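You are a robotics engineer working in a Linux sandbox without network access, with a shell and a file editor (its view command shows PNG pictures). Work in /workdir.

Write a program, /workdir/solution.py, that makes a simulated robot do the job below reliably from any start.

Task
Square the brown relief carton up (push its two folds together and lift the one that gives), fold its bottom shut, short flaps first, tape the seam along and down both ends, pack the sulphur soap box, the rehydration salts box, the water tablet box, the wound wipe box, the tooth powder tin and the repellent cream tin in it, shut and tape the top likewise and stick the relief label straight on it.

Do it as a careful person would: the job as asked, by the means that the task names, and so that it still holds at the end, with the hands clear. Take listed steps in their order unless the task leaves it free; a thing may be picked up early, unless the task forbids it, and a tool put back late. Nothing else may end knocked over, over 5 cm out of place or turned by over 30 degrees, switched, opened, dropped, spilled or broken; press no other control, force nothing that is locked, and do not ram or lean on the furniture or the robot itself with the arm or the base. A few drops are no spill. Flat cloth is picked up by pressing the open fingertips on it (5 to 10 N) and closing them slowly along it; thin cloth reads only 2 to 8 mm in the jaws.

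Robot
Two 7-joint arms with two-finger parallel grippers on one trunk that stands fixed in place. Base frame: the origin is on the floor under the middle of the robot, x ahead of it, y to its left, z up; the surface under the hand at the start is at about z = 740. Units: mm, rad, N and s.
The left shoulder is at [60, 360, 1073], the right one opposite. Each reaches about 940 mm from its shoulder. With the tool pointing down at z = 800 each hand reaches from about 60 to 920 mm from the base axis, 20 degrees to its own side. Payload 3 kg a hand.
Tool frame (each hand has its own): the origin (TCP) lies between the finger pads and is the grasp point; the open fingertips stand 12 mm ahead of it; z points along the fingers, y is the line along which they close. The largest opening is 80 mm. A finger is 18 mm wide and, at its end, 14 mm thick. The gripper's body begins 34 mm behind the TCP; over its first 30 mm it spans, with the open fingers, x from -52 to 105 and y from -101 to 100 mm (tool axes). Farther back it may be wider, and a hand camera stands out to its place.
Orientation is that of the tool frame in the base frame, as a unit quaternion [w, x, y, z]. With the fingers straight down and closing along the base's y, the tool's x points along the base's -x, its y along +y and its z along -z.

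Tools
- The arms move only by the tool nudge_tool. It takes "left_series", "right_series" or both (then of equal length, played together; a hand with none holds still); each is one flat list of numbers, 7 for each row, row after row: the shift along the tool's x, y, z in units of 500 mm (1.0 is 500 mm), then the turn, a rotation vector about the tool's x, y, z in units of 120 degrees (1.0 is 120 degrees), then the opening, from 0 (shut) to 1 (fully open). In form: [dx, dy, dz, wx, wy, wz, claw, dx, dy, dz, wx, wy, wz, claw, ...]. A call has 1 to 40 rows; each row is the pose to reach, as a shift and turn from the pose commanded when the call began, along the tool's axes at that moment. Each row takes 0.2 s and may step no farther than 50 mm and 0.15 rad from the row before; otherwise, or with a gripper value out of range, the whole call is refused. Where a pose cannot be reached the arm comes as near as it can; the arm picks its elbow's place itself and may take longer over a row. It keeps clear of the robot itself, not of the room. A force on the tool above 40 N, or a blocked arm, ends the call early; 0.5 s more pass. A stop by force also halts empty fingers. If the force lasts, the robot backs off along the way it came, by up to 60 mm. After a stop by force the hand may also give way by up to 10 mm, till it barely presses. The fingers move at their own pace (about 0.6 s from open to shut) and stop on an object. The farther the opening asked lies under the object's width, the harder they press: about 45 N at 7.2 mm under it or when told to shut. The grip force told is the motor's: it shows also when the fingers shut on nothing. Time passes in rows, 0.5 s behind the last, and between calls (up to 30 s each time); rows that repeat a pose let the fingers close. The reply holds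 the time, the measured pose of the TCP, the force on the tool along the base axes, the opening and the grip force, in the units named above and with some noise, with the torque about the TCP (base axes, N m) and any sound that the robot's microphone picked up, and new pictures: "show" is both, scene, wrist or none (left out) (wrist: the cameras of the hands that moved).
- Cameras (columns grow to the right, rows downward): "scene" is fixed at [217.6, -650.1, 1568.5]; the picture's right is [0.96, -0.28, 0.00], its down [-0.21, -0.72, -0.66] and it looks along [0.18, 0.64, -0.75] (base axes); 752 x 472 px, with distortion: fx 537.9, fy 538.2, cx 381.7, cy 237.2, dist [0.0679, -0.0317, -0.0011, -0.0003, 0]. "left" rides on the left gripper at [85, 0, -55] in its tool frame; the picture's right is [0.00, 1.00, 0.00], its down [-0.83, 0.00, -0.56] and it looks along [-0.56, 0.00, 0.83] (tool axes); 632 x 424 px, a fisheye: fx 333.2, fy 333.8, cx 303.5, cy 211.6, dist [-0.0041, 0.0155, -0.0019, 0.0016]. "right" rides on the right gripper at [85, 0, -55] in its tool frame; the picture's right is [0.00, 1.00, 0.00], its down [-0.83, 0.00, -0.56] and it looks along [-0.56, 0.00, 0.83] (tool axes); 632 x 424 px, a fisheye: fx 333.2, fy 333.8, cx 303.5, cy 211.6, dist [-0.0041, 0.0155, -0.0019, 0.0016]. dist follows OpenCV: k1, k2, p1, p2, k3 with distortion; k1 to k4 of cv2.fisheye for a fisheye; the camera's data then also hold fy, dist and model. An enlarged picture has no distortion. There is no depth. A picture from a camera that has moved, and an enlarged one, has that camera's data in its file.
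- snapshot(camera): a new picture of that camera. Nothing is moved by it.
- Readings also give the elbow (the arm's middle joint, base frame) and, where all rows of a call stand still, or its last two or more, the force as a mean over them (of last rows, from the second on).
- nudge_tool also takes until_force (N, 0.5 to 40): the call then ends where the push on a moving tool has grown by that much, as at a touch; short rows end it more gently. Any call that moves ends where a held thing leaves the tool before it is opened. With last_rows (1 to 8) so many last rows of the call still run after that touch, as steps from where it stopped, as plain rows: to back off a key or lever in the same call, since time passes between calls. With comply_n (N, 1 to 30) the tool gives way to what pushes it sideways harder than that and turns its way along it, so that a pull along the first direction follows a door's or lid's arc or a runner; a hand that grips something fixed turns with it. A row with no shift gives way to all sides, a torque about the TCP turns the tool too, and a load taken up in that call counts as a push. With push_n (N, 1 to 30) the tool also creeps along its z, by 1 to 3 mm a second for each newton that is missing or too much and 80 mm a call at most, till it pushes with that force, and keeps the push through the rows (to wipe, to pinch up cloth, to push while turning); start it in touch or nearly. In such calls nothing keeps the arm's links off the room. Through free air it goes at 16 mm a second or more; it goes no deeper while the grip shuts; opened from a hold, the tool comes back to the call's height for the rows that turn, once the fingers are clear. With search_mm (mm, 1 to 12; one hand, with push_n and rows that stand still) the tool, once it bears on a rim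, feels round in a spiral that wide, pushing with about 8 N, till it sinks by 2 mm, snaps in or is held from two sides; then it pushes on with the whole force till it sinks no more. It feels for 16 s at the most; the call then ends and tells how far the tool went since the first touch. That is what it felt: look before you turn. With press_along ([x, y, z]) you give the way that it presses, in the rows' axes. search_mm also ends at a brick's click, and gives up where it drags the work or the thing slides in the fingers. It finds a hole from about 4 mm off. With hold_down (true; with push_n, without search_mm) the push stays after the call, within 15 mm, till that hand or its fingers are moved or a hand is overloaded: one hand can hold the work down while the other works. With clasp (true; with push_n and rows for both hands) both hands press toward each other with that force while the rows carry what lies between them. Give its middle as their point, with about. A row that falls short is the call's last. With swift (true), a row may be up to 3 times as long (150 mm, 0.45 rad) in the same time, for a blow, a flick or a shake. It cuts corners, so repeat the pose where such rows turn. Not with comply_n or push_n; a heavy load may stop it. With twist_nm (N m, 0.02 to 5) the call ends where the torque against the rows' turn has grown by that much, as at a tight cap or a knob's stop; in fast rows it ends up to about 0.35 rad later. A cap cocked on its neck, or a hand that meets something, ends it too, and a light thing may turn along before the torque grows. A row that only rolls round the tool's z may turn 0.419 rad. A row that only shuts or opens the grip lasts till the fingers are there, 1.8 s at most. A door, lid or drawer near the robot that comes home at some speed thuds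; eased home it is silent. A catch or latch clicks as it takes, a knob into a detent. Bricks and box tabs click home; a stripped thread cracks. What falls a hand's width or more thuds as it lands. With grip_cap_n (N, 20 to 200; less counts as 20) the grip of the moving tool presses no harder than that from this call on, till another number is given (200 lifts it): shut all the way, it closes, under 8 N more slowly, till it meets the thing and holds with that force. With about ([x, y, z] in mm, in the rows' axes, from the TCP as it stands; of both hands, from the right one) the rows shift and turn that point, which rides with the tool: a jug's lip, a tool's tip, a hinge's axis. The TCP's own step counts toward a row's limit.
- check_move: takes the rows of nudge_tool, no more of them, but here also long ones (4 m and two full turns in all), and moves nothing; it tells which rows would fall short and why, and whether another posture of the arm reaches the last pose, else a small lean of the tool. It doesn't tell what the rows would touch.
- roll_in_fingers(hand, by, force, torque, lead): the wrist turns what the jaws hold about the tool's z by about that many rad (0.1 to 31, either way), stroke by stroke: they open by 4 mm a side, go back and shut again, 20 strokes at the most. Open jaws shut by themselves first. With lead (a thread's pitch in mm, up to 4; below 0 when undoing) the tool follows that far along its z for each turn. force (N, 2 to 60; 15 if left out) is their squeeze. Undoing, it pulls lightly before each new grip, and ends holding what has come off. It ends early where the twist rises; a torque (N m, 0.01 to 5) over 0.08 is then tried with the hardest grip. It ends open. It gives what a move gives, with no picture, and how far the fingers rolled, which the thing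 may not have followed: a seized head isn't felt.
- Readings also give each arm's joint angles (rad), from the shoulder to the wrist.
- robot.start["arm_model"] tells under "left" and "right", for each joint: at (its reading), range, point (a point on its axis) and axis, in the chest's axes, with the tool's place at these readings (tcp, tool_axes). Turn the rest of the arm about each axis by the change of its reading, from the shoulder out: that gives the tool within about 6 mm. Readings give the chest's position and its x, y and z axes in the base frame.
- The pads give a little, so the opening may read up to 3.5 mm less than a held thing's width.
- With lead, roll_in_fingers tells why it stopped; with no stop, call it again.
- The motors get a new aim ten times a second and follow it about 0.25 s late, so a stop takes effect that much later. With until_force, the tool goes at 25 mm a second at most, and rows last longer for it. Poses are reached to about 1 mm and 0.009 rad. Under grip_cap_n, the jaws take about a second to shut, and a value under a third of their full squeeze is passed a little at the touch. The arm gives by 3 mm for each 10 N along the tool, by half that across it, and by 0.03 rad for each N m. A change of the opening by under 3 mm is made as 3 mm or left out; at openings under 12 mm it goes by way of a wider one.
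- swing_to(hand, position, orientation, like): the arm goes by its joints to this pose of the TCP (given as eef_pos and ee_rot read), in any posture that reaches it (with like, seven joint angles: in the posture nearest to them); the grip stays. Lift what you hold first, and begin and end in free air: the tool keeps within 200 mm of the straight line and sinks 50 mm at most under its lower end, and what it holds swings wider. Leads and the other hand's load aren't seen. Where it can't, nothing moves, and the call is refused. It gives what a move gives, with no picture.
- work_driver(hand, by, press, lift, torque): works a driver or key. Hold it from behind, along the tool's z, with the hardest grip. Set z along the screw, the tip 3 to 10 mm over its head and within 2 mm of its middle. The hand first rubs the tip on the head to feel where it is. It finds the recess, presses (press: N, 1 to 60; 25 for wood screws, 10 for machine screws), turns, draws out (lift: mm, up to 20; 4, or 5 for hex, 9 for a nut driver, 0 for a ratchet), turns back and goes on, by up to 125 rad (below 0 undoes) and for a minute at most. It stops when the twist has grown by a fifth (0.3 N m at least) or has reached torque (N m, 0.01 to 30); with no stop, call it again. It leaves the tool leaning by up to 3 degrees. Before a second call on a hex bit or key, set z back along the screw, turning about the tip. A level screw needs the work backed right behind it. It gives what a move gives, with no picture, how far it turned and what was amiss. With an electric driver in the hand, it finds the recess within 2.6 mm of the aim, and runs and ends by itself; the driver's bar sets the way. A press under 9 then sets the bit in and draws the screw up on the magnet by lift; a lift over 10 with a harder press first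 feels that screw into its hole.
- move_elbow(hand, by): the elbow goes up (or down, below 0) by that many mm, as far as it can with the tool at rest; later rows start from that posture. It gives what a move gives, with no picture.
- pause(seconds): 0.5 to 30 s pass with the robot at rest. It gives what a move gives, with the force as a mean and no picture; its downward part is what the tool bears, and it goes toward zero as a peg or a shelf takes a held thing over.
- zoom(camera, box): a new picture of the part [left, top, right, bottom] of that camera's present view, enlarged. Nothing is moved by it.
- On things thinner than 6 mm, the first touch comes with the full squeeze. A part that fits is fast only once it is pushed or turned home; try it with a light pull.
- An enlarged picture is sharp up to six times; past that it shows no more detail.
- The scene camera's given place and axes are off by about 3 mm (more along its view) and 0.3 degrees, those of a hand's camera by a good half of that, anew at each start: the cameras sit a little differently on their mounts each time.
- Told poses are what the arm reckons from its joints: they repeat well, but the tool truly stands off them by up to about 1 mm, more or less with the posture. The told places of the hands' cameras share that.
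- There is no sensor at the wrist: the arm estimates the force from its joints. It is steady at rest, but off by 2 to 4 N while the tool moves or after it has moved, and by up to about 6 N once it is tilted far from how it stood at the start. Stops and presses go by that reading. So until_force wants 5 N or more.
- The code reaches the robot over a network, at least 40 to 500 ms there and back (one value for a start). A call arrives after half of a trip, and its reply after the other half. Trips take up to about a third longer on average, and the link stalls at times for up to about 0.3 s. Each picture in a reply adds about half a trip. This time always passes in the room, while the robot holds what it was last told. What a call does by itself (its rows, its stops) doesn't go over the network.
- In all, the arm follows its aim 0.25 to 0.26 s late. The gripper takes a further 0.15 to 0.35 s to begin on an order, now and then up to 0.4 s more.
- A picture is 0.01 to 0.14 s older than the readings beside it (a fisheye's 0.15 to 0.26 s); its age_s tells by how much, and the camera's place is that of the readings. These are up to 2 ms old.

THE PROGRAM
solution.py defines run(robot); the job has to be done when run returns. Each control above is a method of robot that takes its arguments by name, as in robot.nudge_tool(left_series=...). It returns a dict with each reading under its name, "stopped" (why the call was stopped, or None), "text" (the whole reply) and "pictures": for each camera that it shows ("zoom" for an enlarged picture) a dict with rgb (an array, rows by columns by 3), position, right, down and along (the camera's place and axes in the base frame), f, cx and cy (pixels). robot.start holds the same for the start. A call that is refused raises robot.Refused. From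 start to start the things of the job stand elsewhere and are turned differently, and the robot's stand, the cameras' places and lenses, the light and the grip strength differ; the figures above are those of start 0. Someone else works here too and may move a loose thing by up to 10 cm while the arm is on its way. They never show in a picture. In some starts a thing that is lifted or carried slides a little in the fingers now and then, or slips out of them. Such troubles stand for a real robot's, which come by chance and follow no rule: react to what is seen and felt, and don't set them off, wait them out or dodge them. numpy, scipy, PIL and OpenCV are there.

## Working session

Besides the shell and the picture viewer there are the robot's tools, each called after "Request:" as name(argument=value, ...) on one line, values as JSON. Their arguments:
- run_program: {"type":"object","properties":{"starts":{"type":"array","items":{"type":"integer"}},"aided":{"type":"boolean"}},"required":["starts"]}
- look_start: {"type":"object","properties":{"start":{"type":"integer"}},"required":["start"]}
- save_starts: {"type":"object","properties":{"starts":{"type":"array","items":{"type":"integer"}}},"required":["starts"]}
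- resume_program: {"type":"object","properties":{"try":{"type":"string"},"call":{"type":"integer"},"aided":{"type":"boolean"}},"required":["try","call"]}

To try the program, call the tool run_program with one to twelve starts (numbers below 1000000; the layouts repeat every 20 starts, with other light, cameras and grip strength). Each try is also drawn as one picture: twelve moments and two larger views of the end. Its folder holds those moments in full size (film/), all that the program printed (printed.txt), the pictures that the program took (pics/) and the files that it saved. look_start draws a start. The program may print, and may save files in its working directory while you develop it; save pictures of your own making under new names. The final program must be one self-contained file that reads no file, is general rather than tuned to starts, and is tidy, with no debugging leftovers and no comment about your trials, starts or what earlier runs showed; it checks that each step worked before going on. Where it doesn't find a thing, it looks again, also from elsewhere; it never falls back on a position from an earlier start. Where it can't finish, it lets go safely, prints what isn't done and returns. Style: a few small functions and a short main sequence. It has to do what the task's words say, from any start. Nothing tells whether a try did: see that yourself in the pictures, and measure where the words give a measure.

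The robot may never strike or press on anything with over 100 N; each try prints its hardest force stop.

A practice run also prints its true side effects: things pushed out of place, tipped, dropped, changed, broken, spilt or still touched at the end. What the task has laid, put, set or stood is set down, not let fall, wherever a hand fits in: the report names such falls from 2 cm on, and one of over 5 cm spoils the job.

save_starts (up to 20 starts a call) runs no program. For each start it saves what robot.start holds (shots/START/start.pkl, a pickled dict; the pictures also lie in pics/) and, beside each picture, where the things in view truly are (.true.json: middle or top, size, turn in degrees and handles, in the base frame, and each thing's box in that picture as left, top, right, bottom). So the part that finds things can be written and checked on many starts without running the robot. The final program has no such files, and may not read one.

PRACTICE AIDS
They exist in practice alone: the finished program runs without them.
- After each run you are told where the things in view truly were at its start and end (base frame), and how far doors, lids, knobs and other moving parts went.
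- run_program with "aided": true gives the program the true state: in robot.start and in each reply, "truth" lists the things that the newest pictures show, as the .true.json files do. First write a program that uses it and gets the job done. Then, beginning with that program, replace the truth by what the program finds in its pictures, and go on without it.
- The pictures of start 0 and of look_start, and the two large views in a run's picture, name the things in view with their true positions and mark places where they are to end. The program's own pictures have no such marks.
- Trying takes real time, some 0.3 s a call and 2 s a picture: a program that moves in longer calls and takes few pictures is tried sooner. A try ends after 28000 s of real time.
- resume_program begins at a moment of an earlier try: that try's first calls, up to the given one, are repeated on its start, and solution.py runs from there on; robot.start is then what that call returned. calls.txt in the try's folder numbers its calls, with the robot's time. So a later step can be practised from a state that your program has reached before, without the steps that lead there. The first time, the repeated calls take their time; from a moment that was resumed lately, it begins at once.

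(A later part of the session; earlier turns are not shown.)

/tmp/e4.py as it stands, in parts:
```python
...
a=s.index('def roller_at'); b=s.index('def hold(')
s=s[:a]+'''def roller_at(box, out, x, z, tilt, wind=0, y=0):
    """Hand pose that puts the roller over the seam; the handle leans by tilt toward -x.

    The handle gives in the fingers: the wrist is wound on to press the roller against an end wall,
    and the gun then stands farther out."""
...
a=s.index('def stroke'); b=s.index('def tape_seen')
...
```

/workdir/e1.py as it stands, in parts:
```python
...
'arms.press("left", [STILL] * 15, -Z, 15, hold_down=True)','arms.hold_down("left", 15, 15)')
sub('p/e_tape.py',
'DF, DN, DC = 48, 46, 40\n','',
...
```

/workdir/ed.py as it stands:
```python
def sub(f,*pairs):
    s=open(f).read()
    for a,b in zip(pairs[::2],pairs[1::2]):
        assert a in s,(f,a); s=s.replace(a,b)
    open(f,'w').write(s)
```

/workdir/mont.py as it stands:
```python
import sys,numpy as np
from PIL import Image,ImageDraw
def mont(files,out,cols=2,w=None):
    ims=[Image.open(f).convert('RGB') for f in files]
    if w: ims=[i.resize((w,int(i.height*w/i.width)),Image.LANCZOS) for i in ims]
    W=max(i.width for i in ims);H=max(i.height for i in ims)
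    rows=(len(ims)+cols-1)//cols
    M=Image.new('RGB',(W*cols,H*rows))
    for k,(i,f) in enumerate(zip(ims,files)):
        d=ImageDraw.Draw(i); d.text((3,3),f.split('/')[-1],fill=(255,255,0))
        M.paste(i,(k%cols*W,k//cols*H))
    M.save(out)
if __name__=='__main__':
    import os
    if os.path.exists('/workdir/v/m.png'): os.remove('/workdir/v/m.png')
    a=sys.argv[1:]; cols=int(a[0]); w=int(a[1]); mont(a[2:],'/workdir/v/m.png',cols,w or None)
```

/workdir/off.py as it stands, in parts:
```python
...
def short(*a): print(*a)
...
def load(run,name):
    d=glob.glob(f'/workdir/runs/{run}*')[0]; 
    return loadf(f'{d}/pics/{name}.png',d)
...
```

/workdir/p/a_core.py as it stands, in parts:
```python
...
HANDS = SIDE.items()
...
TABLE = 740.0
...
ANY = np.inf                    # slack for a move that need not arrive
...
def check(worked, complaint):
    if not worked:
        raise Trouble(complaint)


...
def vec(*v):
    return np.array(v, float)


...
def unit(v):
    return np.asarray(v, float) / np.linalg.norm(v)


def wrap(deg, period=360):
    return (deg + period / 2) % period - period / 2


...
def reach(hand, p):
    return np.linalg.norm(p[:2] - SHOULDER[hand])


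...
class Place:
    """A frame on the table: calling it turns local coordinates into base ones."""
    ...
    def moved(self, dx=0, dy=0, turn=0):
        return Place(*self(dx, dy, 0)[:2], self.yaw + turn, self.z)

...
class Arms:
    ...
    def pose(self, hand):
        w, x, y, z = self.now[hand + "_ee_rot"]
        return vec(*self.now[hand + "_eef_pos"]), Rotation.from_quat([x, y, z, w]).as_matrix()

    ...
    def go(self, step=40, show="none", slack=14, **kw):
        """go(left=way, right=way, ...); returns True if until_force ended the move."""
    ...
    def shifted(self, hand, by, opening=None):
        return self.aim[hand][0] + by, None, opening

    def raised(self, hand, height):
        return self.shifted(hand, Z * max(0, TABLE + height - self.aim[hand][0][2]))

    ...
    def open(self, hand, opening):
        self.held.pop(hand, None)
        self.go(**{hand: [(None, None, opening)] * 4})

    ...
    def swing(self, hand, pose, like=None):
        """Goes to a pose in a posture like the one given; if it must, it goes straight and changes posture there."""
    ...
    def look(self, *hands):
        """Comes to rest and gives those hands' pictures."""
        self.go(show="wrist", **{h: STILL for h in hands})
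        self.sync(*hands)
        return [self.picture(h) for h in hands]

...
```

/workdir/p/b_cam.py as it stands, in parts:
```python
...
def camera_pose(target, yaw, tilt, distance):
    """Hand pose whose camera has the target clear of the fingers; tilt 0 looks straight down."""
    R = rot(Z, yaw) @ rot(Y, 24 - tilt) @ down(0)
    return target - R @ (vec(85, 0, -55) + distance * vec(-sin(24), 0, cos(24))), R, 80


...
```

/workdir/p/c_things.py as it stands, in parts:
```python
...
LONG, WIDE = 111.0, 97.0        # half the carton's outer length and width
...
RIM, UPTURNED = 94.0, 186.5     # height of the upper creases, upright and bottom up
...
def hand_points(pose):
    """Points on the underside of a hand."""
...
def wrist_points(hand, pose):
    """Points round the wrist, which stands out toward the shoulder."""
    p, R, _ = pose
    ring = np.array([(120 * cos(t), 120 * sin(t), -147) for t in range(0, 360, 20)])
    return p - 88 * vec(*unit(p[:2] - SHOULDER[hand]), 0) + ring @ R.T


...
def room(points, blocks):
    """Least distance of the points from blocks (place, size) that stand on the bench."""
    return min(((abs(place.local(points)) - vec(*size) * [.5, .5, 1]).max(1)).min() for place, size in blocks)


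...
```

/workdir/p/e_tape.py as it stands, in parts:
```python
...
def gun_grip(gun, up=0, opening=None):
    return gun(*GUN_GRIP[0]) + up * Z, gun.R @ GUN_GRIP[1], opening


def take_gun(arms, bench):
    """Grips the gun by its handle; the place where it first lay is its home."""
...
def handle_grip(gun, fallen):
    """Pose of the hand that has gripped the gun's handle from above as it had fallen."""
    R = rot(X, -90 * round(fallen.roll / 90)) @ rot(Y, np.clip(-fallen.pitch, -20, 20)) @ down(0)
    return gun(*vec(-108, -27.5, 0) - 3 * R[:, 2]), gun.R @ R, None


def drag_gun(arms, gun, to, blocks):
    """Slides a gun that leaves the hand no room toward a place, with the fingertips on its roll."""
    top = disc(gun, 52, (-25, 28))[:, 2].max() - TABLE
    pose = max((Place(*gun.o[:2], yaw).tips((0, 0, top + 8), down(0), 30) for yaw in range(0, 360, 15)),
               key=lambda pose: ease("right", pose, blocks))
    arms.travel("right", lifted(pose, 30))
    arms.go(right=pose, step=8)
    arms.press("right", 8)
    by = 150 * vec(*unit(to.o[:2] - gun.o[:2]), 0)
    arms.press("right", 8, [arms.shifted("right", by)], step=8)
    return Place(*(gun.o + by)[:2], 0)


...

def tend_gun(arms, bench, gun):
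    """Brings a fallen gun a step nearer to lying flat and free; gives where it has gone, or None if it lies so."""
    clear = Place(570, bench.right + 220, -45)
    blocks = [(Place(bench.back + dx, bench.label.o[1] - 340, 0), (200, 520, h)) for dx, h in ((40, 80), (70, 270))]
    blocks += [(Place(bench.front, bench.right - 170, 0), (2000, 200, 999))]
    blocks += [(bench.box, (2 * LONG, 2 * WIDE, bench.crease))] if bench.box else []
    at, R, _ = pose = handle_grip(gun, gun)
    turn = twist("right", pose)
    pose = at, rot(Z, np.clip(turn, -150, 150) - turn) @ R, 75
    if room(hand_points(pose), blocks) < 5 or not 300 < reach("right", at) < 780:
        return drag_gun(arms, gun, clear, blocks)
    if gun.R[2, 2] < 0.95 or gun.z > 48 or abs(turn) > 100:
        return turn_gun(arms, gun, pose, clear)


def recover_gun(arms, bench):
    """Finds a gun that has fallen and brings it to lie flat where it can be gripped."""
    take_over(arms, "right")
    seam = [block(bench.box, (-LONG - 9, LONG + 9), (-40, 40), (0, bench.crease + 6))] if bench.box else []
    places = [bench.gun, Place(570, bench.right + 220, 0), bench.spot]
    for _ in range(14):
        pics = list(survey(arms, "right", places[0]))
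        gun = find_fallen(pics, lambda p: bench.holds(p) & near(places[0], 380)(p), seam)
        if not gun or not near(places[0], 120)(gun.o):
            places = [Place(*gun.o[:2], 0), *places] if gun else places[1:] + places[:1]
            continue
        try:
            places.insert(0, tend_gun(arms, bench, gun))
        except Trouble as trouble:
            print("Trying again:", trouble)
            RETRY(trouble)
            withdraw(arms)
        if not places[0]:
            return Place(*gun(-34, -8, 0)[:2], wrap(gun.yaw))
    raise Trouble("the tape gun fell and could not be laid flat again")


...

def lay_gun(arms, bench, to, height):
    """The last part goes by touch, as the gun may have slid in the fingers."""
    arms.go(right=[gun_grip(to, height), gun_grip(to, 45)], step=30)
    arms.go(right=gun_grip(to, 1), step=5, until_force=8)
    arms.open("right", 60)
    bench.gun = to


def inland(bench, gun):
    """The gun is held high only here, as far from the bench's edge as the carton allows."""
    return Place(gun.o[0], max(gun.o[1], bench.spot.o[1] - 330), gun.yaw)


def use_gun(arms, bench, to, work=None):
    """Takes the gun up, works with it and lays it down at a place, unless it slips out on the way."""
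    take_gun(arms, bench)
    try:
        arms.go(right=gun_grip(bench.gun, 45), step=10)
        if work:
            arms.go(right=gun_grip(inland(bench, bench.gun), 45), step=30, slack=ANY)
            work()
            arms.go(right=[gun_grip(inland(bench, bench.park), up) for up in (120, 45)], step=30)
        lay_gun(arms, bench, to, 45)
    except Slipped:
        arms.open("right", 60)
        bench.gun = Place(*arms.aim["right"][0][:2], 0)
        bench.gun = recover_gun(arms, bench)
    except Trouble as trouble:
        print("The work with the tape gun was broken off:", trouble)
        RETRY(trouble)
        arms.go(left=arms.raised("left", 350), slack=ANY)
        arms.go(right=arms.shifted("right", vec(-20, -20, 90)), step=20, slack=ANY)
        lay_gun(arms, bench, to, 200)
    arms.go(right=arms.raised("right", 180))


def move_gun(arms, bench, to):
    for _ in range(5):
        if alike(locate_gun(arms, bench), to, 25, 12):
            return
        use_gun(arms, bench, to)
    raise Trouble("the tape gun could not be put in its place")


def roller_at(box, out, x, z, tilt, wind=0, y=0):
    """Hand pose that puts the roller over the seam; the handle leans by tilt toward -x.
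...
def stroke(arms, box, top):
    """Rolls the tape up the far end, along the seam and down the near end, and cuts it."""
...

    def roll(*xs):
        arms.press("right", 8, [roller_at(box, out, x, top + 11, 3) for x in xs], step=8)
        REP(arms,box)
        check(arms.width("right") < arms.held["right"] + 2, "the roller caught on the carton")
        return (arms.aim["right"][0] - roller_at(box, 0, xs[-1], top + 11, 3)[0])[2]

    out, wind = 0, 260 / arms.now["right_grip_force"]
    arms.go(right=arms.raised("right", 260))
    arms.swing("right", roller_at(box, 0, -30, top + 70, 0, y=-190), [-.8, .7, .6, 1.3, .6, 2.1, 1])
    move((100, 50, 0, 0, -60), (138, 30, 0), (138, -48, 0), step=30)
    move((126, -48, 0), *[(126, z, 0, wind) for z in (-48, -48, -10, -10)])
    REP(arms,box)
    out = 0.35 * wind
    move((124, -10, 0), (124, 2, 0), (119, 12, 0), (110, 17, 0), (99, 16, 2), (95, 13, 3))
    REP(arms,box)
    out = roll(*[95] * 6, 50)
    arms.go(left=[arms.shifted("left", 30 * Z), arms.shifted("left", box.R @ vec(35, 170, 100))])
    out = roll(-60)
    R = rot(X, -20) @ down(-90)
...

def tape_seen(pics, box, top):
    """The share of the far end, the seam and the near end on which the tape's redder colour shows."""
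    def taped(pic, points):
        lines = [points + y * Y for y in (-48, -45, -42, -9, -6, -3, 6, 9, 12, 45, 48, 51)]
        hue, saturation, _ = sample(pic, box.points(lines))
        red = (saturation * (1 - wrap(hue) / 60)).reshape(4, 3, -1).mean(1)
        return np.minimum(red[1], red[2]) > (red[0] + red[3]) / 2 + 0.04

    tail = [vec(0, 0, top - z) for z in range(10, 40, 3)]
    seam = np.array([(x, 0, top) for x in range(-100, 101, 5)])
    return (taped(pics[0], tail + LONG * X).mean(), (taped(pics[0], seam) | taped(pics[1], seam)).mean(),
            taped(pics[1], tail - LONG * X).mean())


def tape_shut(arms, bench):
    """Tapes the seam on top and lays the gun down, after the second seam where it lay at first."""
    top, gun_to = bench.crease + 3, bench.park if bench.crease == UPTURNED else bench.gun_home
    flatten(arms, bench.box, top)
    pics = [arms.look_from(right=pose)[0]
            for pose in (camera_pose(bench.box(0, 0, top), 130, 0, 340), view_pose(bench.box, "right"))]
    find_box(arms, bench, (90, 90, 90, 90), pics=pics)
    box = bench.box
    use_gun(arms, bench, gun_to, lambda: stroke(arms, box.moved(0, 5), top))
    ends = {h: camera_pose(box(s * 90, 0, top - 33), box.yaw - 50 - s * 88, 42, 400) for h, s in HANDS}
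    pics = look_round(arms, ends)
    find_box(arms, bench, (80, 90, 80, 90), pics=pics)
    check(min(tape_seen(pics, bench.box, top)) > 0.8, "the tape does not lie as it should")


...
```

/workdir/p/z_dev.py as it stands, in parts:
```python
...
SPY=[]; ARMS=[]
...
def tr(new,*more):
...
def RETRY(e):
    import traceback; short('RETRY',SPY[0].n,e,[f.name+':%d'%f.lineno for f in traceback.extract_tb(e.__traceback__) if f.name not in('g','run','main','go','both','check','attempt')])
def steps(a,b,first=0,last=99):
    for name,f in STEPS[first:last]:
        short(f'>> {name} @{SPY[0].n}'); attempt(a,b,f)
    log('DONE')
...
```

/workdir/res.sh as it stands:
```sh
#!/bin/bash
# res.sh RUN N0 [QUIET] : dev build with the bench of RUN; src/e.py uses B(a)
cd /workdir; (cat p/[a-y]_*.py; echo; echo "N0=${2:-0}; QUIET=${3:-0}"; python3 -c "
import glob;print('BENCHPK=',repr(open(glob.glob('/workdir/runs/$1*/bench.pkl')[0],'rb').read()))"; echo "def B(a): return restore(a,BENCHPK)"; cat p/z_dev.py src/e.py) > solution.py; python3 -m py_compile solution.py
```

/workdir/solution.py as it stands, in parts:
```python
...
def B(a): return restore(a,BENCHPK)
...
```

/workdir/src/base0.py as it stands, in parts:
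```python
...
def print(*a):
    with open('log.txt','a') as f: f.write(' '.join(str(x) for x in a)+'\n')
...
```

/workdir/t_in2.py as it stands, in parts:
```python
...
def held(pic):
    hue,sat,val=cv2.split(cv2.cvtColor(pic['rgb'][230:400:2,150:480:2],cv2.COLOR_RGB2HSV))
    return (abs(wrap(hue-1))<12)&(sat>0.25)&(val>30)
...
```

```bash
cd /workdir; grep -E "fit@9[0-9] carton" runs/143_start58/short.txt | tail -1; cat > src/e.py <<'EOF'
def main(a):
    b=B(a); box=Place(BX).moved(0,5); top=UPTURNED+3; out=0; wind=11.4; b.gun=Place(618,-695,0.3)
    a.held['right']=22.1
    def S(n):
        p=a.robot.snapshot(camera='right')['pictures']['right']; cv2.imwrite(f'z_{n}.png',p['rgb'][...,::-1]); short(n,tr(SPY[0].new,'gun'),a.pose('right')[0].round())
    def move(*way, step=6): a.go(right=[roller_at(box, out, x, top + z, *rest) for x, z, *rest in way], step=step)
    S('0')
    a.go(right=gun_grip(b.gun, 45), step=10); S('1')
    a.go(right=gun_grip(inland(b, b.gun), 45), step=30, slack=ANY); S('2')
    a.go(right=a.raised("right", 260)); S('3')
    a.swing("right", roller_at(box, 0, -30, top + 70, 0, y=-190), [-.8, .7, .6, 1.3, .6, 2.1, 1]); S('4')
    move((100, 50, 0, 0, -60), (138, 30, 0), (138, -48, 0), step=30); S('5')
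    move((126, -48, 0), *[(126, z, 0, wind) for z in (-48, -48, -10, -10)]); S('6')
    out = 0.35 * wind
    move((124, -10, 0), (124, 2, 0), (119, 12, 0), (110, 17, 0), (99, 16, 2), (95, 13, 3)); S('7')
EOF
BX=$(grep -E "fit@9[0-9] carton" runs/143_start58/short.txt | tail -1 | sed -E 's/.*carton \(([^)]*)\).*/\1/'); sed -i "s/BX/$BX/" src/e.py; head -2 src/e.py; ./res.sh 143_start58 109 0; ls runs | tail -3
```

```text
  fit@98 carton (552,-216,34.9) [1, 95, 97, 94, 91] 0.84 | C[499,-136,881] y-146 t90 I[553,-216,921] fbf 90 kbf 90 kw 90 lbf 90 rbf 90 rw 90
def main(a):
    b=B(a); box=Place(552,-216,34.9).moved(0,5); top=UPTURNED+3; out=0; wind=11.4; b.gun=Place(618,-695,0.3)
152_start235
153_start235
154_start235
```

Request:
resume_program(try="143_start58", call=109, aided=true)

```text
start 58: the program ran to its end; ended at 349 s after 15 calls; force stops 0; side effects: relief carton back bottom is still touched; relief carton front bottom is still touched; relief gun is still touched; picture: runs/155_start58/film.png
truly, at the start (base frame, mm): brown relief carton middle [528.0, -201.0, 742.0], turned -65.0 degrees; sulphur soap box middle [488.0, 115.0, 754.0], turned 52.0 degrees; brown relief carton inside top [492.0, -217.0, 838.0], turned -65.0 degrees; rehydration salts box middle [755.0, 233.0, 756.0], turned 175.0 degrees; water tablet box middle [507.0, 254.0, 752.0], turned 73.0 degrees; wound wipe box middle [603.0, 31.0, 755.0], turned -162.0 degrees; tooth powder tin middle [610.0, 198.0, 757.0], turned -156.0 degrees; repellent cream tin middle [790.0, 125.0, 754.0], turned 9.0 degrees; relief label middle [716.0, 16.0, 815.0], turned -90.0 degrees; brown relief carton left wall middle [521.0, -187.0, 749.0], turned to 2.0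 degrees (shut 90.0, open 0.0); brown relief carton left top flap middle [603.0, -149.0, 749.0], turned to 0.0 degrees (shut 90.0, open 0.0); brown relief carton front top flap middle [613.0, -162.0, 742.0], turned to 0.0 degrees (shut 90.0, open 0.0); label feeder middle [744.0, 16.0, 777.0], turned -90.0 degrees; brown relief carton back wall middle [606.0, -373.0, 752.0], turned to 178.0 degrees (shut 90.0, open 0.0); brown relief carton left bottom flap middle [439.0, -224.0, 749.0], turned to 0.0 degrees (shut 90.0, open 0.0); brown relief carton back top flap middle [692.0, -334.0, 752.0], turned to 0.0 degrees (shut 90.0, open 0.0)
truly, at the end (base frame, mm): brown relief carton middle [499.0, -136.0, 881.0], turned -146.0 degrees; sulphur soap box middle [488.0, 115.0, 754.0], turned 52.0 degrees; brown relief carton inside top [553.0, -216.0, 921.0], turned -146.0 degrees; rehydration salts box middle [755.0, 233.0, 756.0], turned 175.0 degrees; water tablet box middle [507.0, 254.0, 752.0], turned 73.0 degrees; wound wipe box middle [603.0, 31.0, 755.0], turned -162.0 degrees; tooth powder tin middle [610.0, 198.0, 757.0], turned -156.0 degrees; repellent cream tin middle [790.0, 125.0, 754.0], turned 9.0 degrees; relief label middle [716.0, 16.0, 815.0], turned -90.0 degrees; brown relief carton right bottom flap middle [501.0, -251.0, 923.0], turned to 90.0 degrees (shut 90.0, open 0.0); brown relief carton right wall middle [461.0, -278.0, 881.0], turned to 90.1 degrees (shut 90.0, open 0.0); red tape gun middle [662.0, -133.0, 1084.0], turned 51.0 degrees; brown relief carton front bottom flap middle [526.0, -175.0, 927.0], turned to 90.2 degrees (shut 90.0, open 0.0); brown relief carton back bottom flap middle [581.0, -256.0, 927.0], turned to 90.2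 degrees (shut 90.0, open 0.0); brown relief carton left bottom flap middle [606.0, -180.0, 923.0], turned to 90.0 degrees (shut 90.0, open 0.0); brown relief carton back wall middle [608.0, -296.0, 881.0], turned to 89.9 degrees (shut 90.0, open 0.0)
truly, parts that move: brown relief carton left wall turns from 90 (shut) to 0 (open) degrees: 2 at the start, 2 to 134.8 on the way, 90.2 at the end; brown relief carton left top flap turns from 90 (shut) to 0 (open) degrees: 0 at the start, 0 to 0 on the way, 0 at the end; brown relief carton front top flap turns from 90 (shut) to 0 (open) degrees: 0 at the start, 0 to 1.2 on the way, 1.2 at the end; brown relief carton back wall turns from 90 (shut) to 0 (open) degrees: 178 at the start, 45.2 to 178 on the way, 89.9 at the end; brown relief carton left bottom flap turns from 90 (shut) to 0 (open) degrees: 0 at the start, 0 to 146.3 on the way, 90 at the end; brown relief carton back top flap turns from 90 (shut) to 0 (open) degrees: 0 at the start, 0 to 0.9 on the way, 0.9 at the end; brown relief carton back bottom flap turns from 90 (shut) to 0 (open) degrees: 0 at the start, 0 to 90.2 on the way, 90.2 at the end; brown relief carton right bottom flap turns from 90 (shut) to 0 (open) degrees: -0 at the start, -0 to 146.4 on the way, 90 at the end
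```

```bash
cd /workdir; cat runs/155_start58/short.txt; python3 mont.py 4 400 runs/155_start58/z_[1357].png runs/154_start235/z_[1357].png
```

```text
0 [618,-698,769] y0 t0 [ 573. -715.  770.]
1 [617,-698,813] y0 t1 [ 573. -715.  815.]
2 [617,-547,813] y1 t1 [ 573. -565.  814.]
3 [619,-547,998] y1 t1 [ 574. -564. 1000.]
4 [674,-354,1139] y127 t91 [ 661. -366. 1184.]
5 [702,-103,1020] y158 t91 [ 689. -115. 1065.]
   121 TEXT ['heard: rip']
6 [694,-110,1057] y162 t90 [ 681. -120. 1104.]
7 [662,-133,1084] y50 t91 [ 646. -144. 1132.]
```

View /workdir/v/m.png

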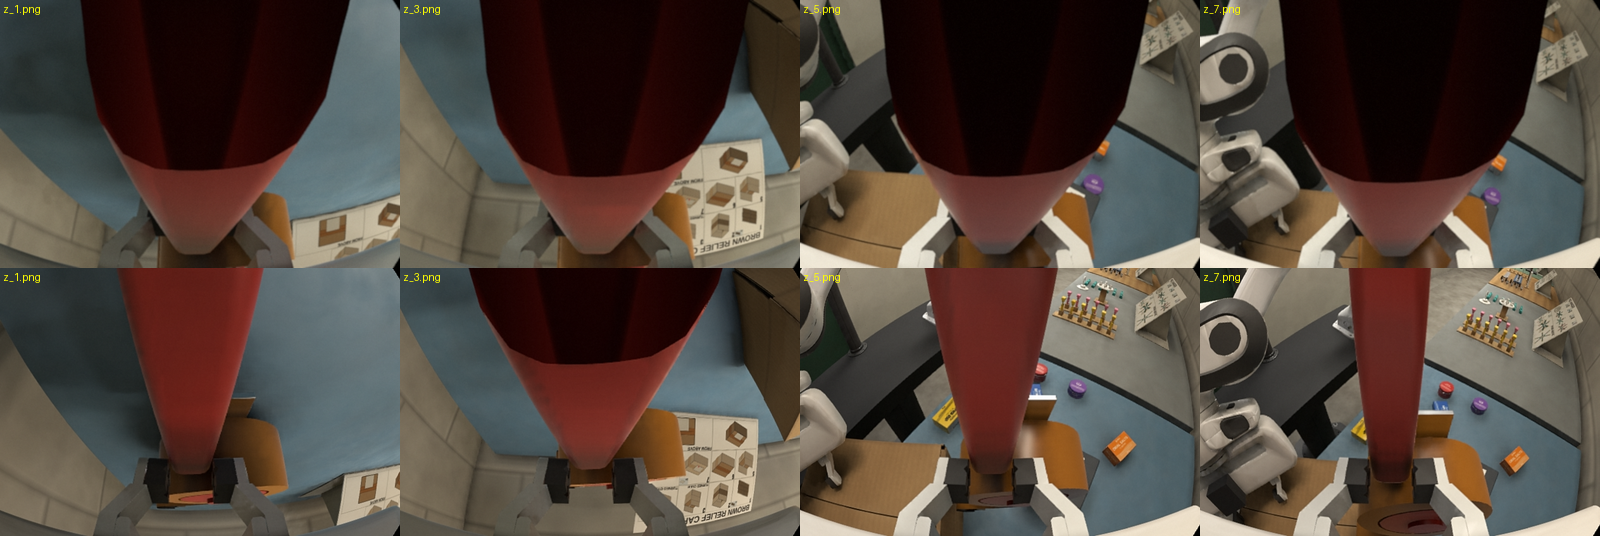

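```bash
cd /workdir; cat > t_hs.py <<'EOF'
from off import *
for run,bench in (('155_start58','143_start58'),('154_start235','151_start235')):
    g=pickle.load(open(f'runs/{bench}/bench.pkl','rb'))[0]['gain']['right']
    out=[]
    for n in range(8):
        rgb=cv2.GaussianBlur(np.float32(cv2.imread(f'runs/{run}/z_{n}.png')[...,::-1]*g),(0,0),.7)
        hue,sat,val=cv2.split(cv2.cvtColor(rgb,cv2.COLOR_RGB2HSV))
        m=(abs(wrap(hue))<14)&(sat>.25)
        out.append((m.mean().round(2),(m|(val<12)).mean().round(2),(m|(val<12))[:340,130:480].mean().round(2), int(np.percentile(val[:100,250:350],50))))
    print(run,g.round(2)); [print(o) for o in np.array(out).tolist()]
EOF
python3 t_hs.py; ls runs/*/in_*.pkl 2>/dev/null | wc -l
```

```text
155_start58 [0.81 0.82 0.87]
[0.42, 0.42, 0.83, 10.0]
[0.42, 0.43, 0.85, 15.0]
[0.42, 0.42, 0.85, 15.0]
[0.44, 0.44, 0.86, 13.0]
[0.44, 0.44, 0.86, 10.0]
[0.43, 0.45, 0.87, 5.0]
[0.39, 0.39, 0.52, 101.0]
[0.45, 0.46, 0.9, 5.0]
154_start235 [0.73 0.77 0.8 ]
[0.41, 0.41, 0.84, 15.0]
[0.18, 0.18, 0.41, 71.0]
[0.19, 0.19, 0.42, 77.0]
[0.29, 0.29, 0.63, 15.0]
[0.24, 0.24, 0.54, 8.0]
[0.17, 0.19, 0.42, 72.0]
[0.28, 0.3, 0.51, 76.0]
[0.13, 0.15, 0.32, 76.0]
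67
```

```bash
cd /workdir; grep -E "^edges|fallen|> (turn|drag)_gun" runs/151_start41/short.txt | cut -c1-150 | head -30; cat > t_fa.py <<'EOF'
from off import *
box=Place(458,-257,34.5); bl=[(box,(2*LONG,2*WIDE,UPTURNED))]
for y in (-583,-620,-660,-700):
  o=[]
  for yaw in (-60,-45,-32,-15,0,20):
    g=Place(535,y,yaw); p=gun_grip(g,0,60); F=Place(*g(34,8,0)[:2],yaw,28); h=(*handle_grip(F,F)[:2],75)
    o.append(f"{yaw}: {room(hand_points(p),bl):.0f}/{room(wrist_points('right',p),bl):.0f} h{room(hand_points(h),bl):.0f}/{room(wrist_points('right',h),bl):.0f}")
  print(y,' | '.join(o))
EOF
python3 t_fa.py; grep -h "^edges" runs/1[2-5]*/short.txt | awk '{print $3,$9,$11}' | sed 's/[(),]/ /g' | awk '{print $1, $3, $6, $6-$1, $6-$3}' | sort -k4 -n | awk 'NR%4==1' | paste - - - -
```

```text
edges 220.0 -860.0 408.0 686.0 open (390,-245,0.0) park (420,-755,0.0) spot (460,-260,33.0) worth 65
  fallen@132 [739, -481, 325, 31, -4, 181] 6450 | 
  fallen@144 [737, -482, 324, 27, -1, 174] 6235 | 
> drag_gun @144
  fallen@162 [629, -580, 324, 29, -2, 177] 6010 | [603,-554,767] y-37 t176
> drag_gun @162
  fallen@180 [526, -684, 325, 29, -2, 176] 5415 | [498,-656,767] y-37 t176
> turn_gun @180
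  fallen@205 [592, -569, 5, 53, 47, 273] 7534 | [571,-571,827] y6 t90
  fallen@217 [589, -570, 5, 50, 48, 271] 11295 | [571,-571,827] y6 t90
> turn_gun @217
  fallen@242 [571, -595, 327, 27, 2, 0] 12184 | 
  fallen@254 [571, -595, 327, 26, 1, -1] 11911 | [535,-583,769] y-32 t0
-583 -60: 57/-15 h37/-8 | -45: 62/-2 h38/-3 | -32: 71/6 h77/12 | -15: 98/21 h83/32 | 0: 100/48 h89/34 | 20: 115/59 h110/49
-620 -60: 87/0 h64/8 | -45: 92/14 h69/20 | -32: 101/25 h97/40 | -15: 128/47 h113/51 | 0: 130/67 h119/52 | 20: 146/75 h141/77
-660 -60: 120/25 h97/38 | -45: 125/37 h102/51 | -32: 134/56 h120/61 | -15: 157/78 h146/68 | 0: 163/85 h152/83 | 20: 179/105 h174/104
-700 -60: 153/56 h130/69 | -45: 158/68 h135/79 | -32: 167/84 h145/79 | -15: 190/98 h179/91 | 0: 196/106 h185/115 | 20: 212/137 h207/122
-764.0 -676 -196 568 480	-812.0 -697 -217 595 480	-812.0 -694 -214 598 480	-816.0 -693 -213 603 480
-816.0 -686 -206 610 480	-864.0 -724 -244 620 480	-912.0 -733 -283 629 450	-768.0 -576 -136 632 440
-864.0 -700 -220 644 480	-812.0 -639 -159 653 480	-912.0 -743 -258 654 485	-912.0 -750 -255 657 495
-964.0 -822 -277 687 545	-912.0 -728 -218 694 510	-912.0 -679 -214 698 465	-764.0 -572 -52 712 520
```

```bash
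cd /workdir; cp -r p p_bak10; cat > e5.py <<'EOF'
from ed import sub
f='p/e_tape.py'
sub(f,'''    by = 150 * vec(*unit(to.o[:2] - gun.o[:2]), 0)
''','''    way = vec(*(to.o - gun.o)[:2], 0)
    by = unit(way) * np.clip(np.linalg.norm(way), 60, 150)
''')
sub(f,'''def tend_gun(arms, bench, gun):''','''def as_laid(gun):
    return Place(*gun(-34, -8, 0)[:2], wrap(gun.yaw))


def tend_gun(arms, bench, gun):''')
sub(f,"clear = Place(570, bench.right + 220, -45)","clear = Place(570, bench.right + 190, -45)")
sub(f,'''    if room(hand_points(pose), blocks) < 5 or not 300 < reach("right", at) < 780:
        return drag_gun(arms, gun, clear, blocks)
    if gun.R[2, 2] < 0.95 or gun.z > 48 or abs(turn) > 100:
''','''    ready = gun.R[2, 2] > 0.95 and gun.z < 48 and abs(turn) < 100
    cramped = ready and room(wrist_points("right", gun_grip(as_laid(gun))), blocks) < 25
    if cramped or room(hand_points(pose), blocks) < 5 or not 300 < reach("right", at) < 780:
        return drag_gun(arms, gun, clear, blocks)
    if not ready:
''')
sub(f,"            return Place(*gun(-34, -8, 0)[:2], wrap(gun.yaw))","            return as_laid(gun)")
sub(f,'''def lay_gun(arms, bench, to, height):
    """The last part goes by touch, as the gun may have slid in the fingers."""
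    arms.go(right=[gun_grip(to, height), gun_grip(to, 45)], step=30)
''','''def lay_gun(arms, bench, to):
    """The last part goes by touch, as the gun may have slid in the fingers."""
    arms.go(right=gun_grip(to, 45), step=30)
''')
s=open(f).read(); a=s.index('def use_gun'); b=s.index('def move_gun')
s=s[:a]+'''def lower_gun(arms, bench, height):
    arms.go(right=[gun_grip(inland(bench, bench.park), up) for up in (height, 45)], step=30)


def use_gun(arms, bench, to, work):
    """Takes the gun, works with it and lays it down at a place, unless it slips out on the way."""
    take_gun(arms, bench)
    try:
        work(arms, bench)
        lay_gun(arms, bench, to)
    except Slipped:
        arms.open("right", 60)
        bench.gun = Place(*arms.aim["right"][0][:2], 0)
        bench.gun = recover_gun(arms, bench)
    except Trouble as trouble:
        print("The work with the tape gun was broken off:", trouble)
        RETRY(trouble)
        arms.go(left=arms.raised("left", 350), slack=ANY)
        if arms.aim["right"][0][2] > TABLE + 100:
            arms.go(right=arms.shifted("right", vec(-20, -20, 90)), step=20, slack=ANY)
            lower_gun(arms, bench, 200)
        lay_gun(arms, bench, to)
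    arms.go(right=arms.raised("right", 180))


def lift_gun(arms, bench):
    arms.go(right=gun_grip(bench.gun, 45), step=10)


'''+s[b:]
open(f,'w').write(s)
sub(f,"        use_gun(arms, bench, to)\n","        use_gun(arms, bench, to, lift_gun)\n")
sub(f,'''    arms.go(right=arms.raised("right", 260))
    arms.swing("right", roller_at(box, 0, -30, top + 70, 0, y=-190), [-.8, .7, .6, 1.3, .6, 2.1, 1])
    move((100, 50, 0, 0, -60), (138, 30, 0), (138, -48, 0), step=30)
''','''    move((100, 50, 0, 0, -60), (138, 30, 0), (138, -48, 0), step=30)
''')
sub(f,'''def tape_seen(''','''def handle_seen(arms):
    """How much of the right camera's picture the gun's handle fills; less when it has slid toward the fingertips."""
    hue, saturation, value = cv2.split(cv2.cvtColor(arms.look("right")[0]["rgb"], cv2.COLOR_RGB2HSV))
    short('  handle',np.mean((abs(wrap(hue)) < 14) & (saturation > 0.25) | (value < 12)).round(2))
    return np.mean((abs(wrap(hue)) < 14) & (saturation > 0.25) | (value < 12))


def run_tape(arms, bench):
    """Carries the gun to the carton, watching that it stays deep in the fingers, and tapes the seam."""
    box, top, gripped = bench.box.moved(0, 5), bench.crease + 3, handle_seen(arms)
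    lift_gun(arms, bench)
    arms.go(right=gun_grip(inland(bench, bench.gun), 45), step=30, slack=ANY)
    check(handle_seen(arms) > 0.78 * gripped, "it slid in the fingers")
    arms.go(right=arms.raised("right", 260))
    arms.swing("right", roller_at(box, 0, -30, top + 70, 0, y=-190), [-.8, .7, .6, 1.3, .6, 2.1, 1])
    check(handle_seen(arms) > 0.78 * gripped, "it slid in the fingers")
    stroke(arms, box, top)
    lower_gun(arms, bench, 120)


def tape_seen(''')
sub(f,'''    box = bench.box
    use_gun(arms, bench, gun_to, lambda: stroke(arms, box.moved(0, 5), top))
    ends = {h: camera_pose(box(s * 90, 0, top - 33), box.yaw - 50 - s * 88, 42, 400) for h, s in HANDS}
''','''    use_gun(arms, bench, gun_to, run_tape)
    ends = {h: camera_pose(bench.box(s * 90, 0, top - 33), bench.box.yaw - 50 - s * 88, 42, 400) for h, s in HANDS}
''')
EOF
python3 e5.py; grep -E ">> |take_gun" runs/151_start235/short.txt | head -12; grep -E "carton" runs/151_start235/short.txt | sed -n '1,12p' | cut -c1-120
```

```text
>> make room for the carton @12
>> lay the tape gun ready @62
> take_gun @66
>> square the carton up @86
>> stand it bottom up @107
>> fold the bottom's short flaps @121
>> turn it for taping @129
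>> fold the bottom's long flaps @137
>> tape the bottom @143
> take_gun @155
> take_gun @380
RETRY 563 the tape gun fell and could not be laid flat again ['tape_shut:1240', 'use_gun:1117', 'take_gun:1009', 'locate_gun:1098', 'recover_gun:1091']
  fit@8 carton (532,-266,10.4)  0.97 | C[530,-264,742] y-79 t0 I[491,-271,838]
>> make room for the carton @12
>> square the carton up @86
  fit@90 carton (531,-268,10.8)  0.97 | C[530,-264,742] y-79 t0 I[491,-271,838] kw 178 lw 2 rw 2
  fit@97 carton (432,-311,0.6)  0.97 | C[435,-308,742] y-90 t0 I[395,-308,838] kw 178 lw 2 rw 2
  fit@107 carton (434,-372,0.5) [79] 0.98 | C[436,-368,742] y-90 t0 I[396,-368,838] kw 102 rw 78
  fit@109 carton (434,-371,0.4) [79] 0.98 | C[436,-368,742] y-90 t0 I[396,-368,838] kw 102 rw 78
  fit@121 carton (461,-276,88.4) [-1, -1, -1, 0, 2] 0.96 | C[363,-276,881] y-91 t90 I[460,-278,921] kw 89 lw 91 rw 91
  fit@129 carton (460,-278,88.4) [1, -1, 98, 0, 96] 0.96 | C[362,-274,881] y-91 t90 I[459,-276,921] kw 90 lbf 90 lw 90 r
  fit@137 carton (461,-278,33.8) [0, -1, 99, 2, 106] 0.98 | C[407,-195,881] y-147 t90 I[459,-277,921] kw 88 lbf 90 lw 92
  fit@143 carton (461,-280,34.5) [0, 55, 95, 53, 95] 0.94 | C[408,-199,881] y-146 t90 I[461,-280,921] fbf 53 kbf 53 kw 8
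  fit@155 carton (463,-280,34.2) [-1, 96, 95, 99, 94] 0.84 | C[408,-200,881] y-146 t90 I[462,-281,921] fbf 90 kbf 90 kw 
```

```bash
cd /workdir; cat > src/e.py <<'EOF'
def main(a):
    b=B(a); b.box=Place(461,-280,34.5); b.crease=UPTURNED; b.flaps=(55,95,53,95); b.gun=Place(519,-822,0.1)
    steps(a,b,7,9)
EOF
./res.sh 151_start235 143 0
```

```text
(no output)
```

Request:
resume_program(try="151_start235", call=143, aided=true)

```text
start 235: the program ran to its end; ended at 593 s after 111 calls; force stops 0; side effects: none; picture: runs/156_start235/film.png
truly, at the start (base frame, mm): brown relief carton middle [530.0, -264.0, 742.0], turned -79.0 degrees; sulphur soap box middle [396.0, -104.0, 754.0], turned -109.0 degrees; brown relief carton inside top [491.0, -271.0, 838.0], turned -79.0 degrees; rehydration salts box middle [766.0, 114.0, 756.0], turned 64.0 degrees; water tablet box middle [514.0, 139.0, 752.0], turned -55.0 degrees; wound wipe box middle [490.0, -61.0, 755.0], turned -99.0 degrees; tooth powder tin middle [489.0, 224.0, 757.0], turned -6.0 degrees; repellent cream tin middle [605.0, 232.0, 754.0], turned 2.0 degrees; relief label middle [626.0, -37.0, 815.0], turned -90.0 degrees; brown relief carton left bottom flap middle [439.0, -265.0, 749.0], turned to 0.0 degrees (shut 90.0, open 0.0); brown relief carton back bottom flap middle [473.0, -468.0, 752.0], turned to 0.0 degrees (shut 90.0, open 0.0); brown relief carton front bottom flap middle [438.0, -281.0, 742.0], turned to 0.0 degrees (shut 90.0, open 0.0); brown relief carton left wall middle [527.0, -249.0, 749.0], turned to 2.0 degrees (shut 90.0, open 0.0); brown relief carton back wall middle [565.0, -450.0, 752.0], turned to 178.0 degrees (shut 90.0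, open 0.0); label feeder middle [654.0, -36.0, 777.0], turned -90.0 degrees; brown relief carton right bottom flap middle [479.0, -482.0, 745.0], turned to -0.0 degrees (shut 90.0, open 0.0)
truly, at the end (base frame, mm): brown relief carton middle [408.0, -198.0, 881.0], turned -146.0 degrees; sulphur soap box middle [374.0, -21.0, 754.0], turned -90.0 degrees; brown relief carton inside top [462.0, -279.0, 921.0], turned -146.0 degrees; rehydration salts box middle [766.0, 114.0, 756.0], turned 64.0 degrees; water tablet box middle [514.0, 139.0, 752.0], turned -55.0 degrees; wound wipe box middle [464.0, 68.0, 755.0], turned 180.0 degrees; tooth powder tin middle [489.0, 224.0, 757.0], turned -6.0 degrees; repellent cream tin middle [605.0, 232.0, 754.0], turned 2.0 degrees; relief label middle [626.0, -37.0, 815.0], turned -90.0 degrees; red tape gun middle [527.0, -825.0, 769.0], turned 0.0 degrees; brown relief carton left bottom flap middle [516.0, -243.0, 923.0], turned to 90.2 degrees (shut 90.0, open 0.0); brown relief carton left wall middle [556.0, -216.0, 881.0], turned to 90.7 degrees (shut 90.0, open 0.0); brown relief carton front bottom flap middle [435.0, -238.0, 927.0], turned to 90.3 degrees (shut 90.0, open 0.0); brown relief carton back bottom flap middle [491.0, -318.0, 927.0], turned to 90.1 degrees (shut 90.0, open 0.0); brown relief carton right bottom flap middle [409.0, -313.0, 923.0], turned to 90.1 degrees (shut 90.0, open 0.0); label feeder middle [654.0, -36.0, 777.0], turned -90.0 degrees
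truly, parts that move: brown relief carton left bottom flap turns from 90 (shut) to 0 (open) degrees: 0 at the start, 0 to 146.7 on the way, 90.2 at the end; brown relief carton back bottom flap turns from 90 (shut) to 0 (open) degrees: 0 at the start, 0 to 90.3 on the way, 90.1 at the end; brown relief carton front bottom flap turns from 90 (shut) to 0 (open) degrees: 0 at the start, 0 to 90.3 on the way, 90.3 at the end; brown relief carton left wall turns from 90 (shut) to 0 (open) degrees: 2 at the start, 2 to 134.9 on the way, 90.7 at the end; brown relief carton back wall turns from 90 (shut) to 0 (open) degrees: 178 at the start, 45.1 to 178 on the way, 89.3 at the end; brown relief carton right bottom flap turns from 90 (shut) to 0 (open) degrees: -0 at the start, -0 to 146.1 on the way, 90.1 at the end; brown relief carton right wall turns from 90 (shut) to 0 (open) degrees: 2 at the start, 2 to 134.9 on the way, 90.7 at the end; brown relief carton back top flap turns from 90 (shut) to 0 (open) degrees: 0 at the start, 0 to 0.9 on the way, 0.9 at the end
The work with the tape gun was broken off: it slid in the fingers
Trying again: the tape does not lie as it should
```

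```bash
cd /workdir; cut -c1-150 runs/156_start235/short.txt; cat > src/e.py <<'EOF'
def main(a):
    b=B(a); b.box=Place(458,-257,34); b.crease=UPTURNED; b.flaps=(55,95,53,95); b.gun=Place(570,-595,0.1)
    b.gun=recover_gun(a,b)
    steps(a,b,7,9)
EOF
./res.sh 151_start41 243 0
```

```text
>> tape the bottom @143
  fit@155 carton (463,-280,34.2) [0, 99, 97, 97, 96] 0.84 | C[409,-201,881] y-146 t90 I[462,-281,921] fbf 90 kbf 90 kw 89 lbf 90 rbf 90 rw 91
> take_gun @155
  fit@159 gun (519,-822,-0.3)  0.96 | 
  fit@163 gun (520,-822,0.4)  0.88 | [517,-825,769] y0 t0
  handle 0.41
  handle 0.2
RETRY 170 it slid in the fingers ['use_gun:1130', 'run_tape:1241']
  fit@180 carton (462,-279,33.9) [0, 54, 120, 55, 123] 0.96 | C[408,-199,881] y-147 t90 I[461,-280,921] fbf 54 kbf 54 kw 89 lbf 90 lw 91 rbf 89 rw 91
  tails,centre [41, 33, -37.9, 36.4]
  tape [0. 0. 0.]
RETRY 180 the tape does not lie as it should ['tape_shut:1274']
  fit@193 carton (463,-280,34.7) [0, 55, 127, 53, 128] 0.95 | C[408,-199,881] y-147 t90 I[461,-280,921] fbf 54 kbf 54 kw 89 lbf 90 lw 91 rbf 89 rw 91
  fit@205 carton (463,-279,34.1) [0, 96, 94, 97, 95] 0.83 | C[408,-199,881] y-147 t90 I[462,-280,921] fbf 90 kbf 90 kw 89 lbf 90 rbf 90 rw 91
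> take_gun @205
  fit@209 gun (519,-822,-0.1)  0.95 | 
  fit@213 gun (520,-822,0.6)  0.88 | [517,-824,769] y0 t0
  handle 0.41
  handle 0.42
  handle 0.43
> stroke @223
   225 TEXT ['heard: rip']
   227 TEXT ['heard: rip, rip, rip']
   229 TEXT ['heard: rip, rip']
   233 TEXT ['heard: rip']
  z 3.0 11.7 23.5
   235 TEXT ['heard: rip']
   236 TEXT ['heard: rip']
   240 TEXT ['heard: snap']
  fit@250 carton (462,-278,34.0) [0, 87, 94, 87, 95] 0.98 | C[408,-198,881] y-146 t90 I[462,-279,921] fbf 90 kbf 90 kw 89 lbf 90 lw 91 rbf 90 rw 91
  tails,centre [64, 60, 0.3, -0.4]
  tape [1. 1. 1.]
>> lay the tape gun aside @250
  fit@254 gun (529,-823,0.4)  0.95 | [527,-825,769] y0 t0
```

Request:
resume_program(try="151_start41", call=243, aided=true)

```text
start 41: the program ran to its end; ended at 889 s after 127 calls; force stops 1, the hardest at 40 N; side effects: none; picture: runs/157_start41/film.png
truly, at the start (base frame, mm): brown relief carton middle [435.0, -172.0, 742.0], turned -69.0 degrees; sulphur soap box middle [281.0, 138.0, 754.0], turned 87.0 degrees; brown relief carton inside top [398.0, -186.0, 838.0], turned -69.0 degrees; rehydration salts box middle [449.0, 249.0, 756.0], turned 94.0 degrees; water tablet box middle [356.0, 186.0, 752.0], turned -82.0 degrees; wound wipe box middle [327.0, 39.0, 755.0], turned -167.0 degrees; tooth powder tin middle [361.0, 314.0, 757.0], turned -125.0 degrees; repellent cream tin middle [643.0, 242.0, 754.0], turned 112.0 degrees; relief label middle [453.0, 59.0, 815.0], turned -82.0 degrees; brown relief carton left wall middle [430.0, -158.0, 749.0], turned to 2.0 degrees (shut 90.0, open 0.0); brown relief carton back wall middle [505.0, -349.0, 752.0], turned to 178.0 degrees (shut 90.0, open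 0.0); brown relief carton left top flap middle [513.0, -125.0, 749.0], turned to 0.0 degrees (shut 90.0, open 0.0); brown relief carton front top flap middle [522.0, -138.0, 742.0], turned to 0.0 degrees (shut 90.0, open 0.0); brown relief carton back top flap middle [592.0, -314.0, 752.0], turned to 0.0 degrees (shut 90.0, open 0.0); brown relief carton left bottom flap middle [346.0, -191.0, 749.0], turned to 0.0 degrees (shut 90.0, open 0.0); brown relief carton front bottom flap middle [348.0, -206.0, 742.0], turned to 0.0 degrees (shut 90.0, open 0.0)
truly, at the end (base frame, mm): brown relief carton middle [404.0, -178.0, 881.0], turned -145.0 degrees; sulphur soap box middle [281.0, 138.0, 754.0], turned 87.0 degrees; brown relief carton inside top [459.0, -257.0, 921.0], turned -145.0 degrees; rehydration salts box middle [449.0, 249.0, 756.0], turned 94.0 degrees; water tablet box middle [356.0, 186.0, 752.0], turned -82.0 degrees; wound wipe box middle [327.0, 39.0, 755.0], turned -167.0 degrees; tooth powder tin middle [361.0, 314.0, 757.0], turned -125.0 degrees; repellent cream tin middle [643.0, 242.0, 754.0], turned 112.0 degrees; relief label middle [453.0, 59.0, 815.0], turned -82.0 degrees; red tape gun middle [427.0, -758.0, 769.0], turned 0.0 degrees; brown relief carton left bottom flap middle [511.0, -221.0, 923.0], turned to 90.4 degrees (shut 90.0, open 0.0); brown relief carton left wall middle [551.0, -194.0, 881.0], turned to 89.8 degrees (shut 90.0, open 0.0); brown relief carton front bottom flap middle [431.0, -217.0, 927.0], turned to 90.3 degrees (shut 90.0, open 0.0); brown relief carton back bottom flap middle [486.0, -298.0, 927.0], turned to 90.1 degrees (shut 90.0, open 0.0); brown relief carton right bottom flap middle [406.0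, -294.0, 923.0], turned to 90.2 degrees (shut 90.0, open 0.0); carton leaflet middle [777.0, -112.0, 873.0], turned -96.0 degrees
truly, parts that move: brown relief carton left wall turns from 90 (shut) to 0 (open) degrees: 2 at the start, 2 to 135 on the way, 89.8 at the end; brown relief carton back wall turns from 90 (shut) to 0 (open) degrees: 178 at the start, 45 to 178 on the way, 90.2 at the end; brown relief carton left top flap turns from 90 (shut) to 0 (open) degrees: 0 at the start, 0 to 0 on the way, 0 at the end; brown relief carton front top flap turns from 90 (shut) to 0 (open) degrees: 0 at the start, 0 to 1.9 on the way, 1.5 at the end; brown relief carton back top flap turns from 90 (shut) to 0 (open) degrees: 0 at the start, -0.3 to 1.9 on the way, 0.7 at the end; brown relief carton left bottom flap turns from 90 (shut) to 0 (open) degrees: 0 at the start, 0 to 148.2 on the way, 90.4 at the end; brown relief carton front bottom flap turns from 90 (shut) to 0 (open) degrees: 0 at the start, -0.2 to 90.3 on the way, 90.3 at the end; brown relief carton back bottom flap turns from 90 (shut) to 0 (open) degrees: 0 at the start, 0 to 90.3 on the way, 90.1 at the end
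Trying again: stopped in row 2 (right hand): the force on the tool passed its limit at 40 N (the readings are from after the stop); the commanded pose is now the measured one
Trying again: a pose was out of reach
```

```bash
cd /workdir; cut -c1-150 runs/157_start41/short.txt
```

```text
> recover_gun @243
  fallen@255 [571, -594, 327, 26, 1, -1] 11950 | [535,-583,769] y-32 t0
> drag_gun @255
261[659] r[572,-596,806] F[1,1,2] q[-0.4,0.5,-0.0,2.2,0.0,0.5,-0.7] in row 2 (right hand): the force on the tool passed its limit at 40 N (the reading
RETRY 261 stopped in row 2 (right hand): the force on the tool passed its limit at 40 N (the readings are from after the stop); the commanded pose is 
  fallen@275 [571, -595, 327, 26, 2, 360] 11985 | [535,-583,769] y-32 t0
> drag_gun @275
  fallen@293 [571, -669, 327, 26, 1, -1] 10870 | [535,-657,769] y-32 t0
>> tape the bottom @293
   296 TEXT ['right hand out of reach, approached as far as the arm can: row 5 (row 5: the arm would meet the other arm; short by 4.0 mm and 0.017 rad
RETRY 296 a pose was out of reach ['tape_shut:1266', 'flatten:1179']
   297 TEXT ['left hand out of reach, approached as far as the arm can: row 1 (row 1: the arm would meet the other arm; short by 16.0 mm and 0.0 rad)'
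  fit@309 carton (457,-256,34.6) [1, 56, 102, 55, 100] 0.95 | C[403,-177,881] y-146 t90 fbf 54 kbf 54 kw 90 lbf 90 lw 90 rbf 89 rw 90
  fit@321 carton (458,-257,34.4) [1, 96, 96, 97, 95] 0.84 | C[404,-177,881] y-146 t90 I[458,-257,921] fbf 90 kbf 90 kw 90 lbf 90 rbf 90 rw 90
> take_gun @321
  fit@325 gun (537,-655,-32.5)  0.95 | 
  fit@329 gun (539,-656,-31.7)  0.87 | [535,-657,769] y-32 t0
  handle 0.4
  handle 0.41
  handle 0.42
> stroke @339
   341 TEXT ['heard: rip, rip']
   343 TEXT ['heard: rip, rip']
   345 TEXT ['heard: rip, rip']
   349 TEXT ['heard: rip']
  z 4.1 10.4 25.0
   351 TEXT ['heard: rip']
   352 TEXT ['heard: rip']
   356 TEXT ['heard: snap']
  fit@366 carton (459,-257,34.2) [1, 92, 94, 83, 96] 0.98 | C[404,-178,881] y-145 t90 I[459,-257,921] fbf 90 kbf 90 kw 90 lbf 90 lw 90 rbf 90 rw 90
  tails,centre [62, 62, 1.1, -0.4]
  tape [1. 1. 1.]
>> lay the tape gun aside @366
  fit@370 gun (429,-755,0.1)  0.96 | [427,-758,769] y0 t0
```

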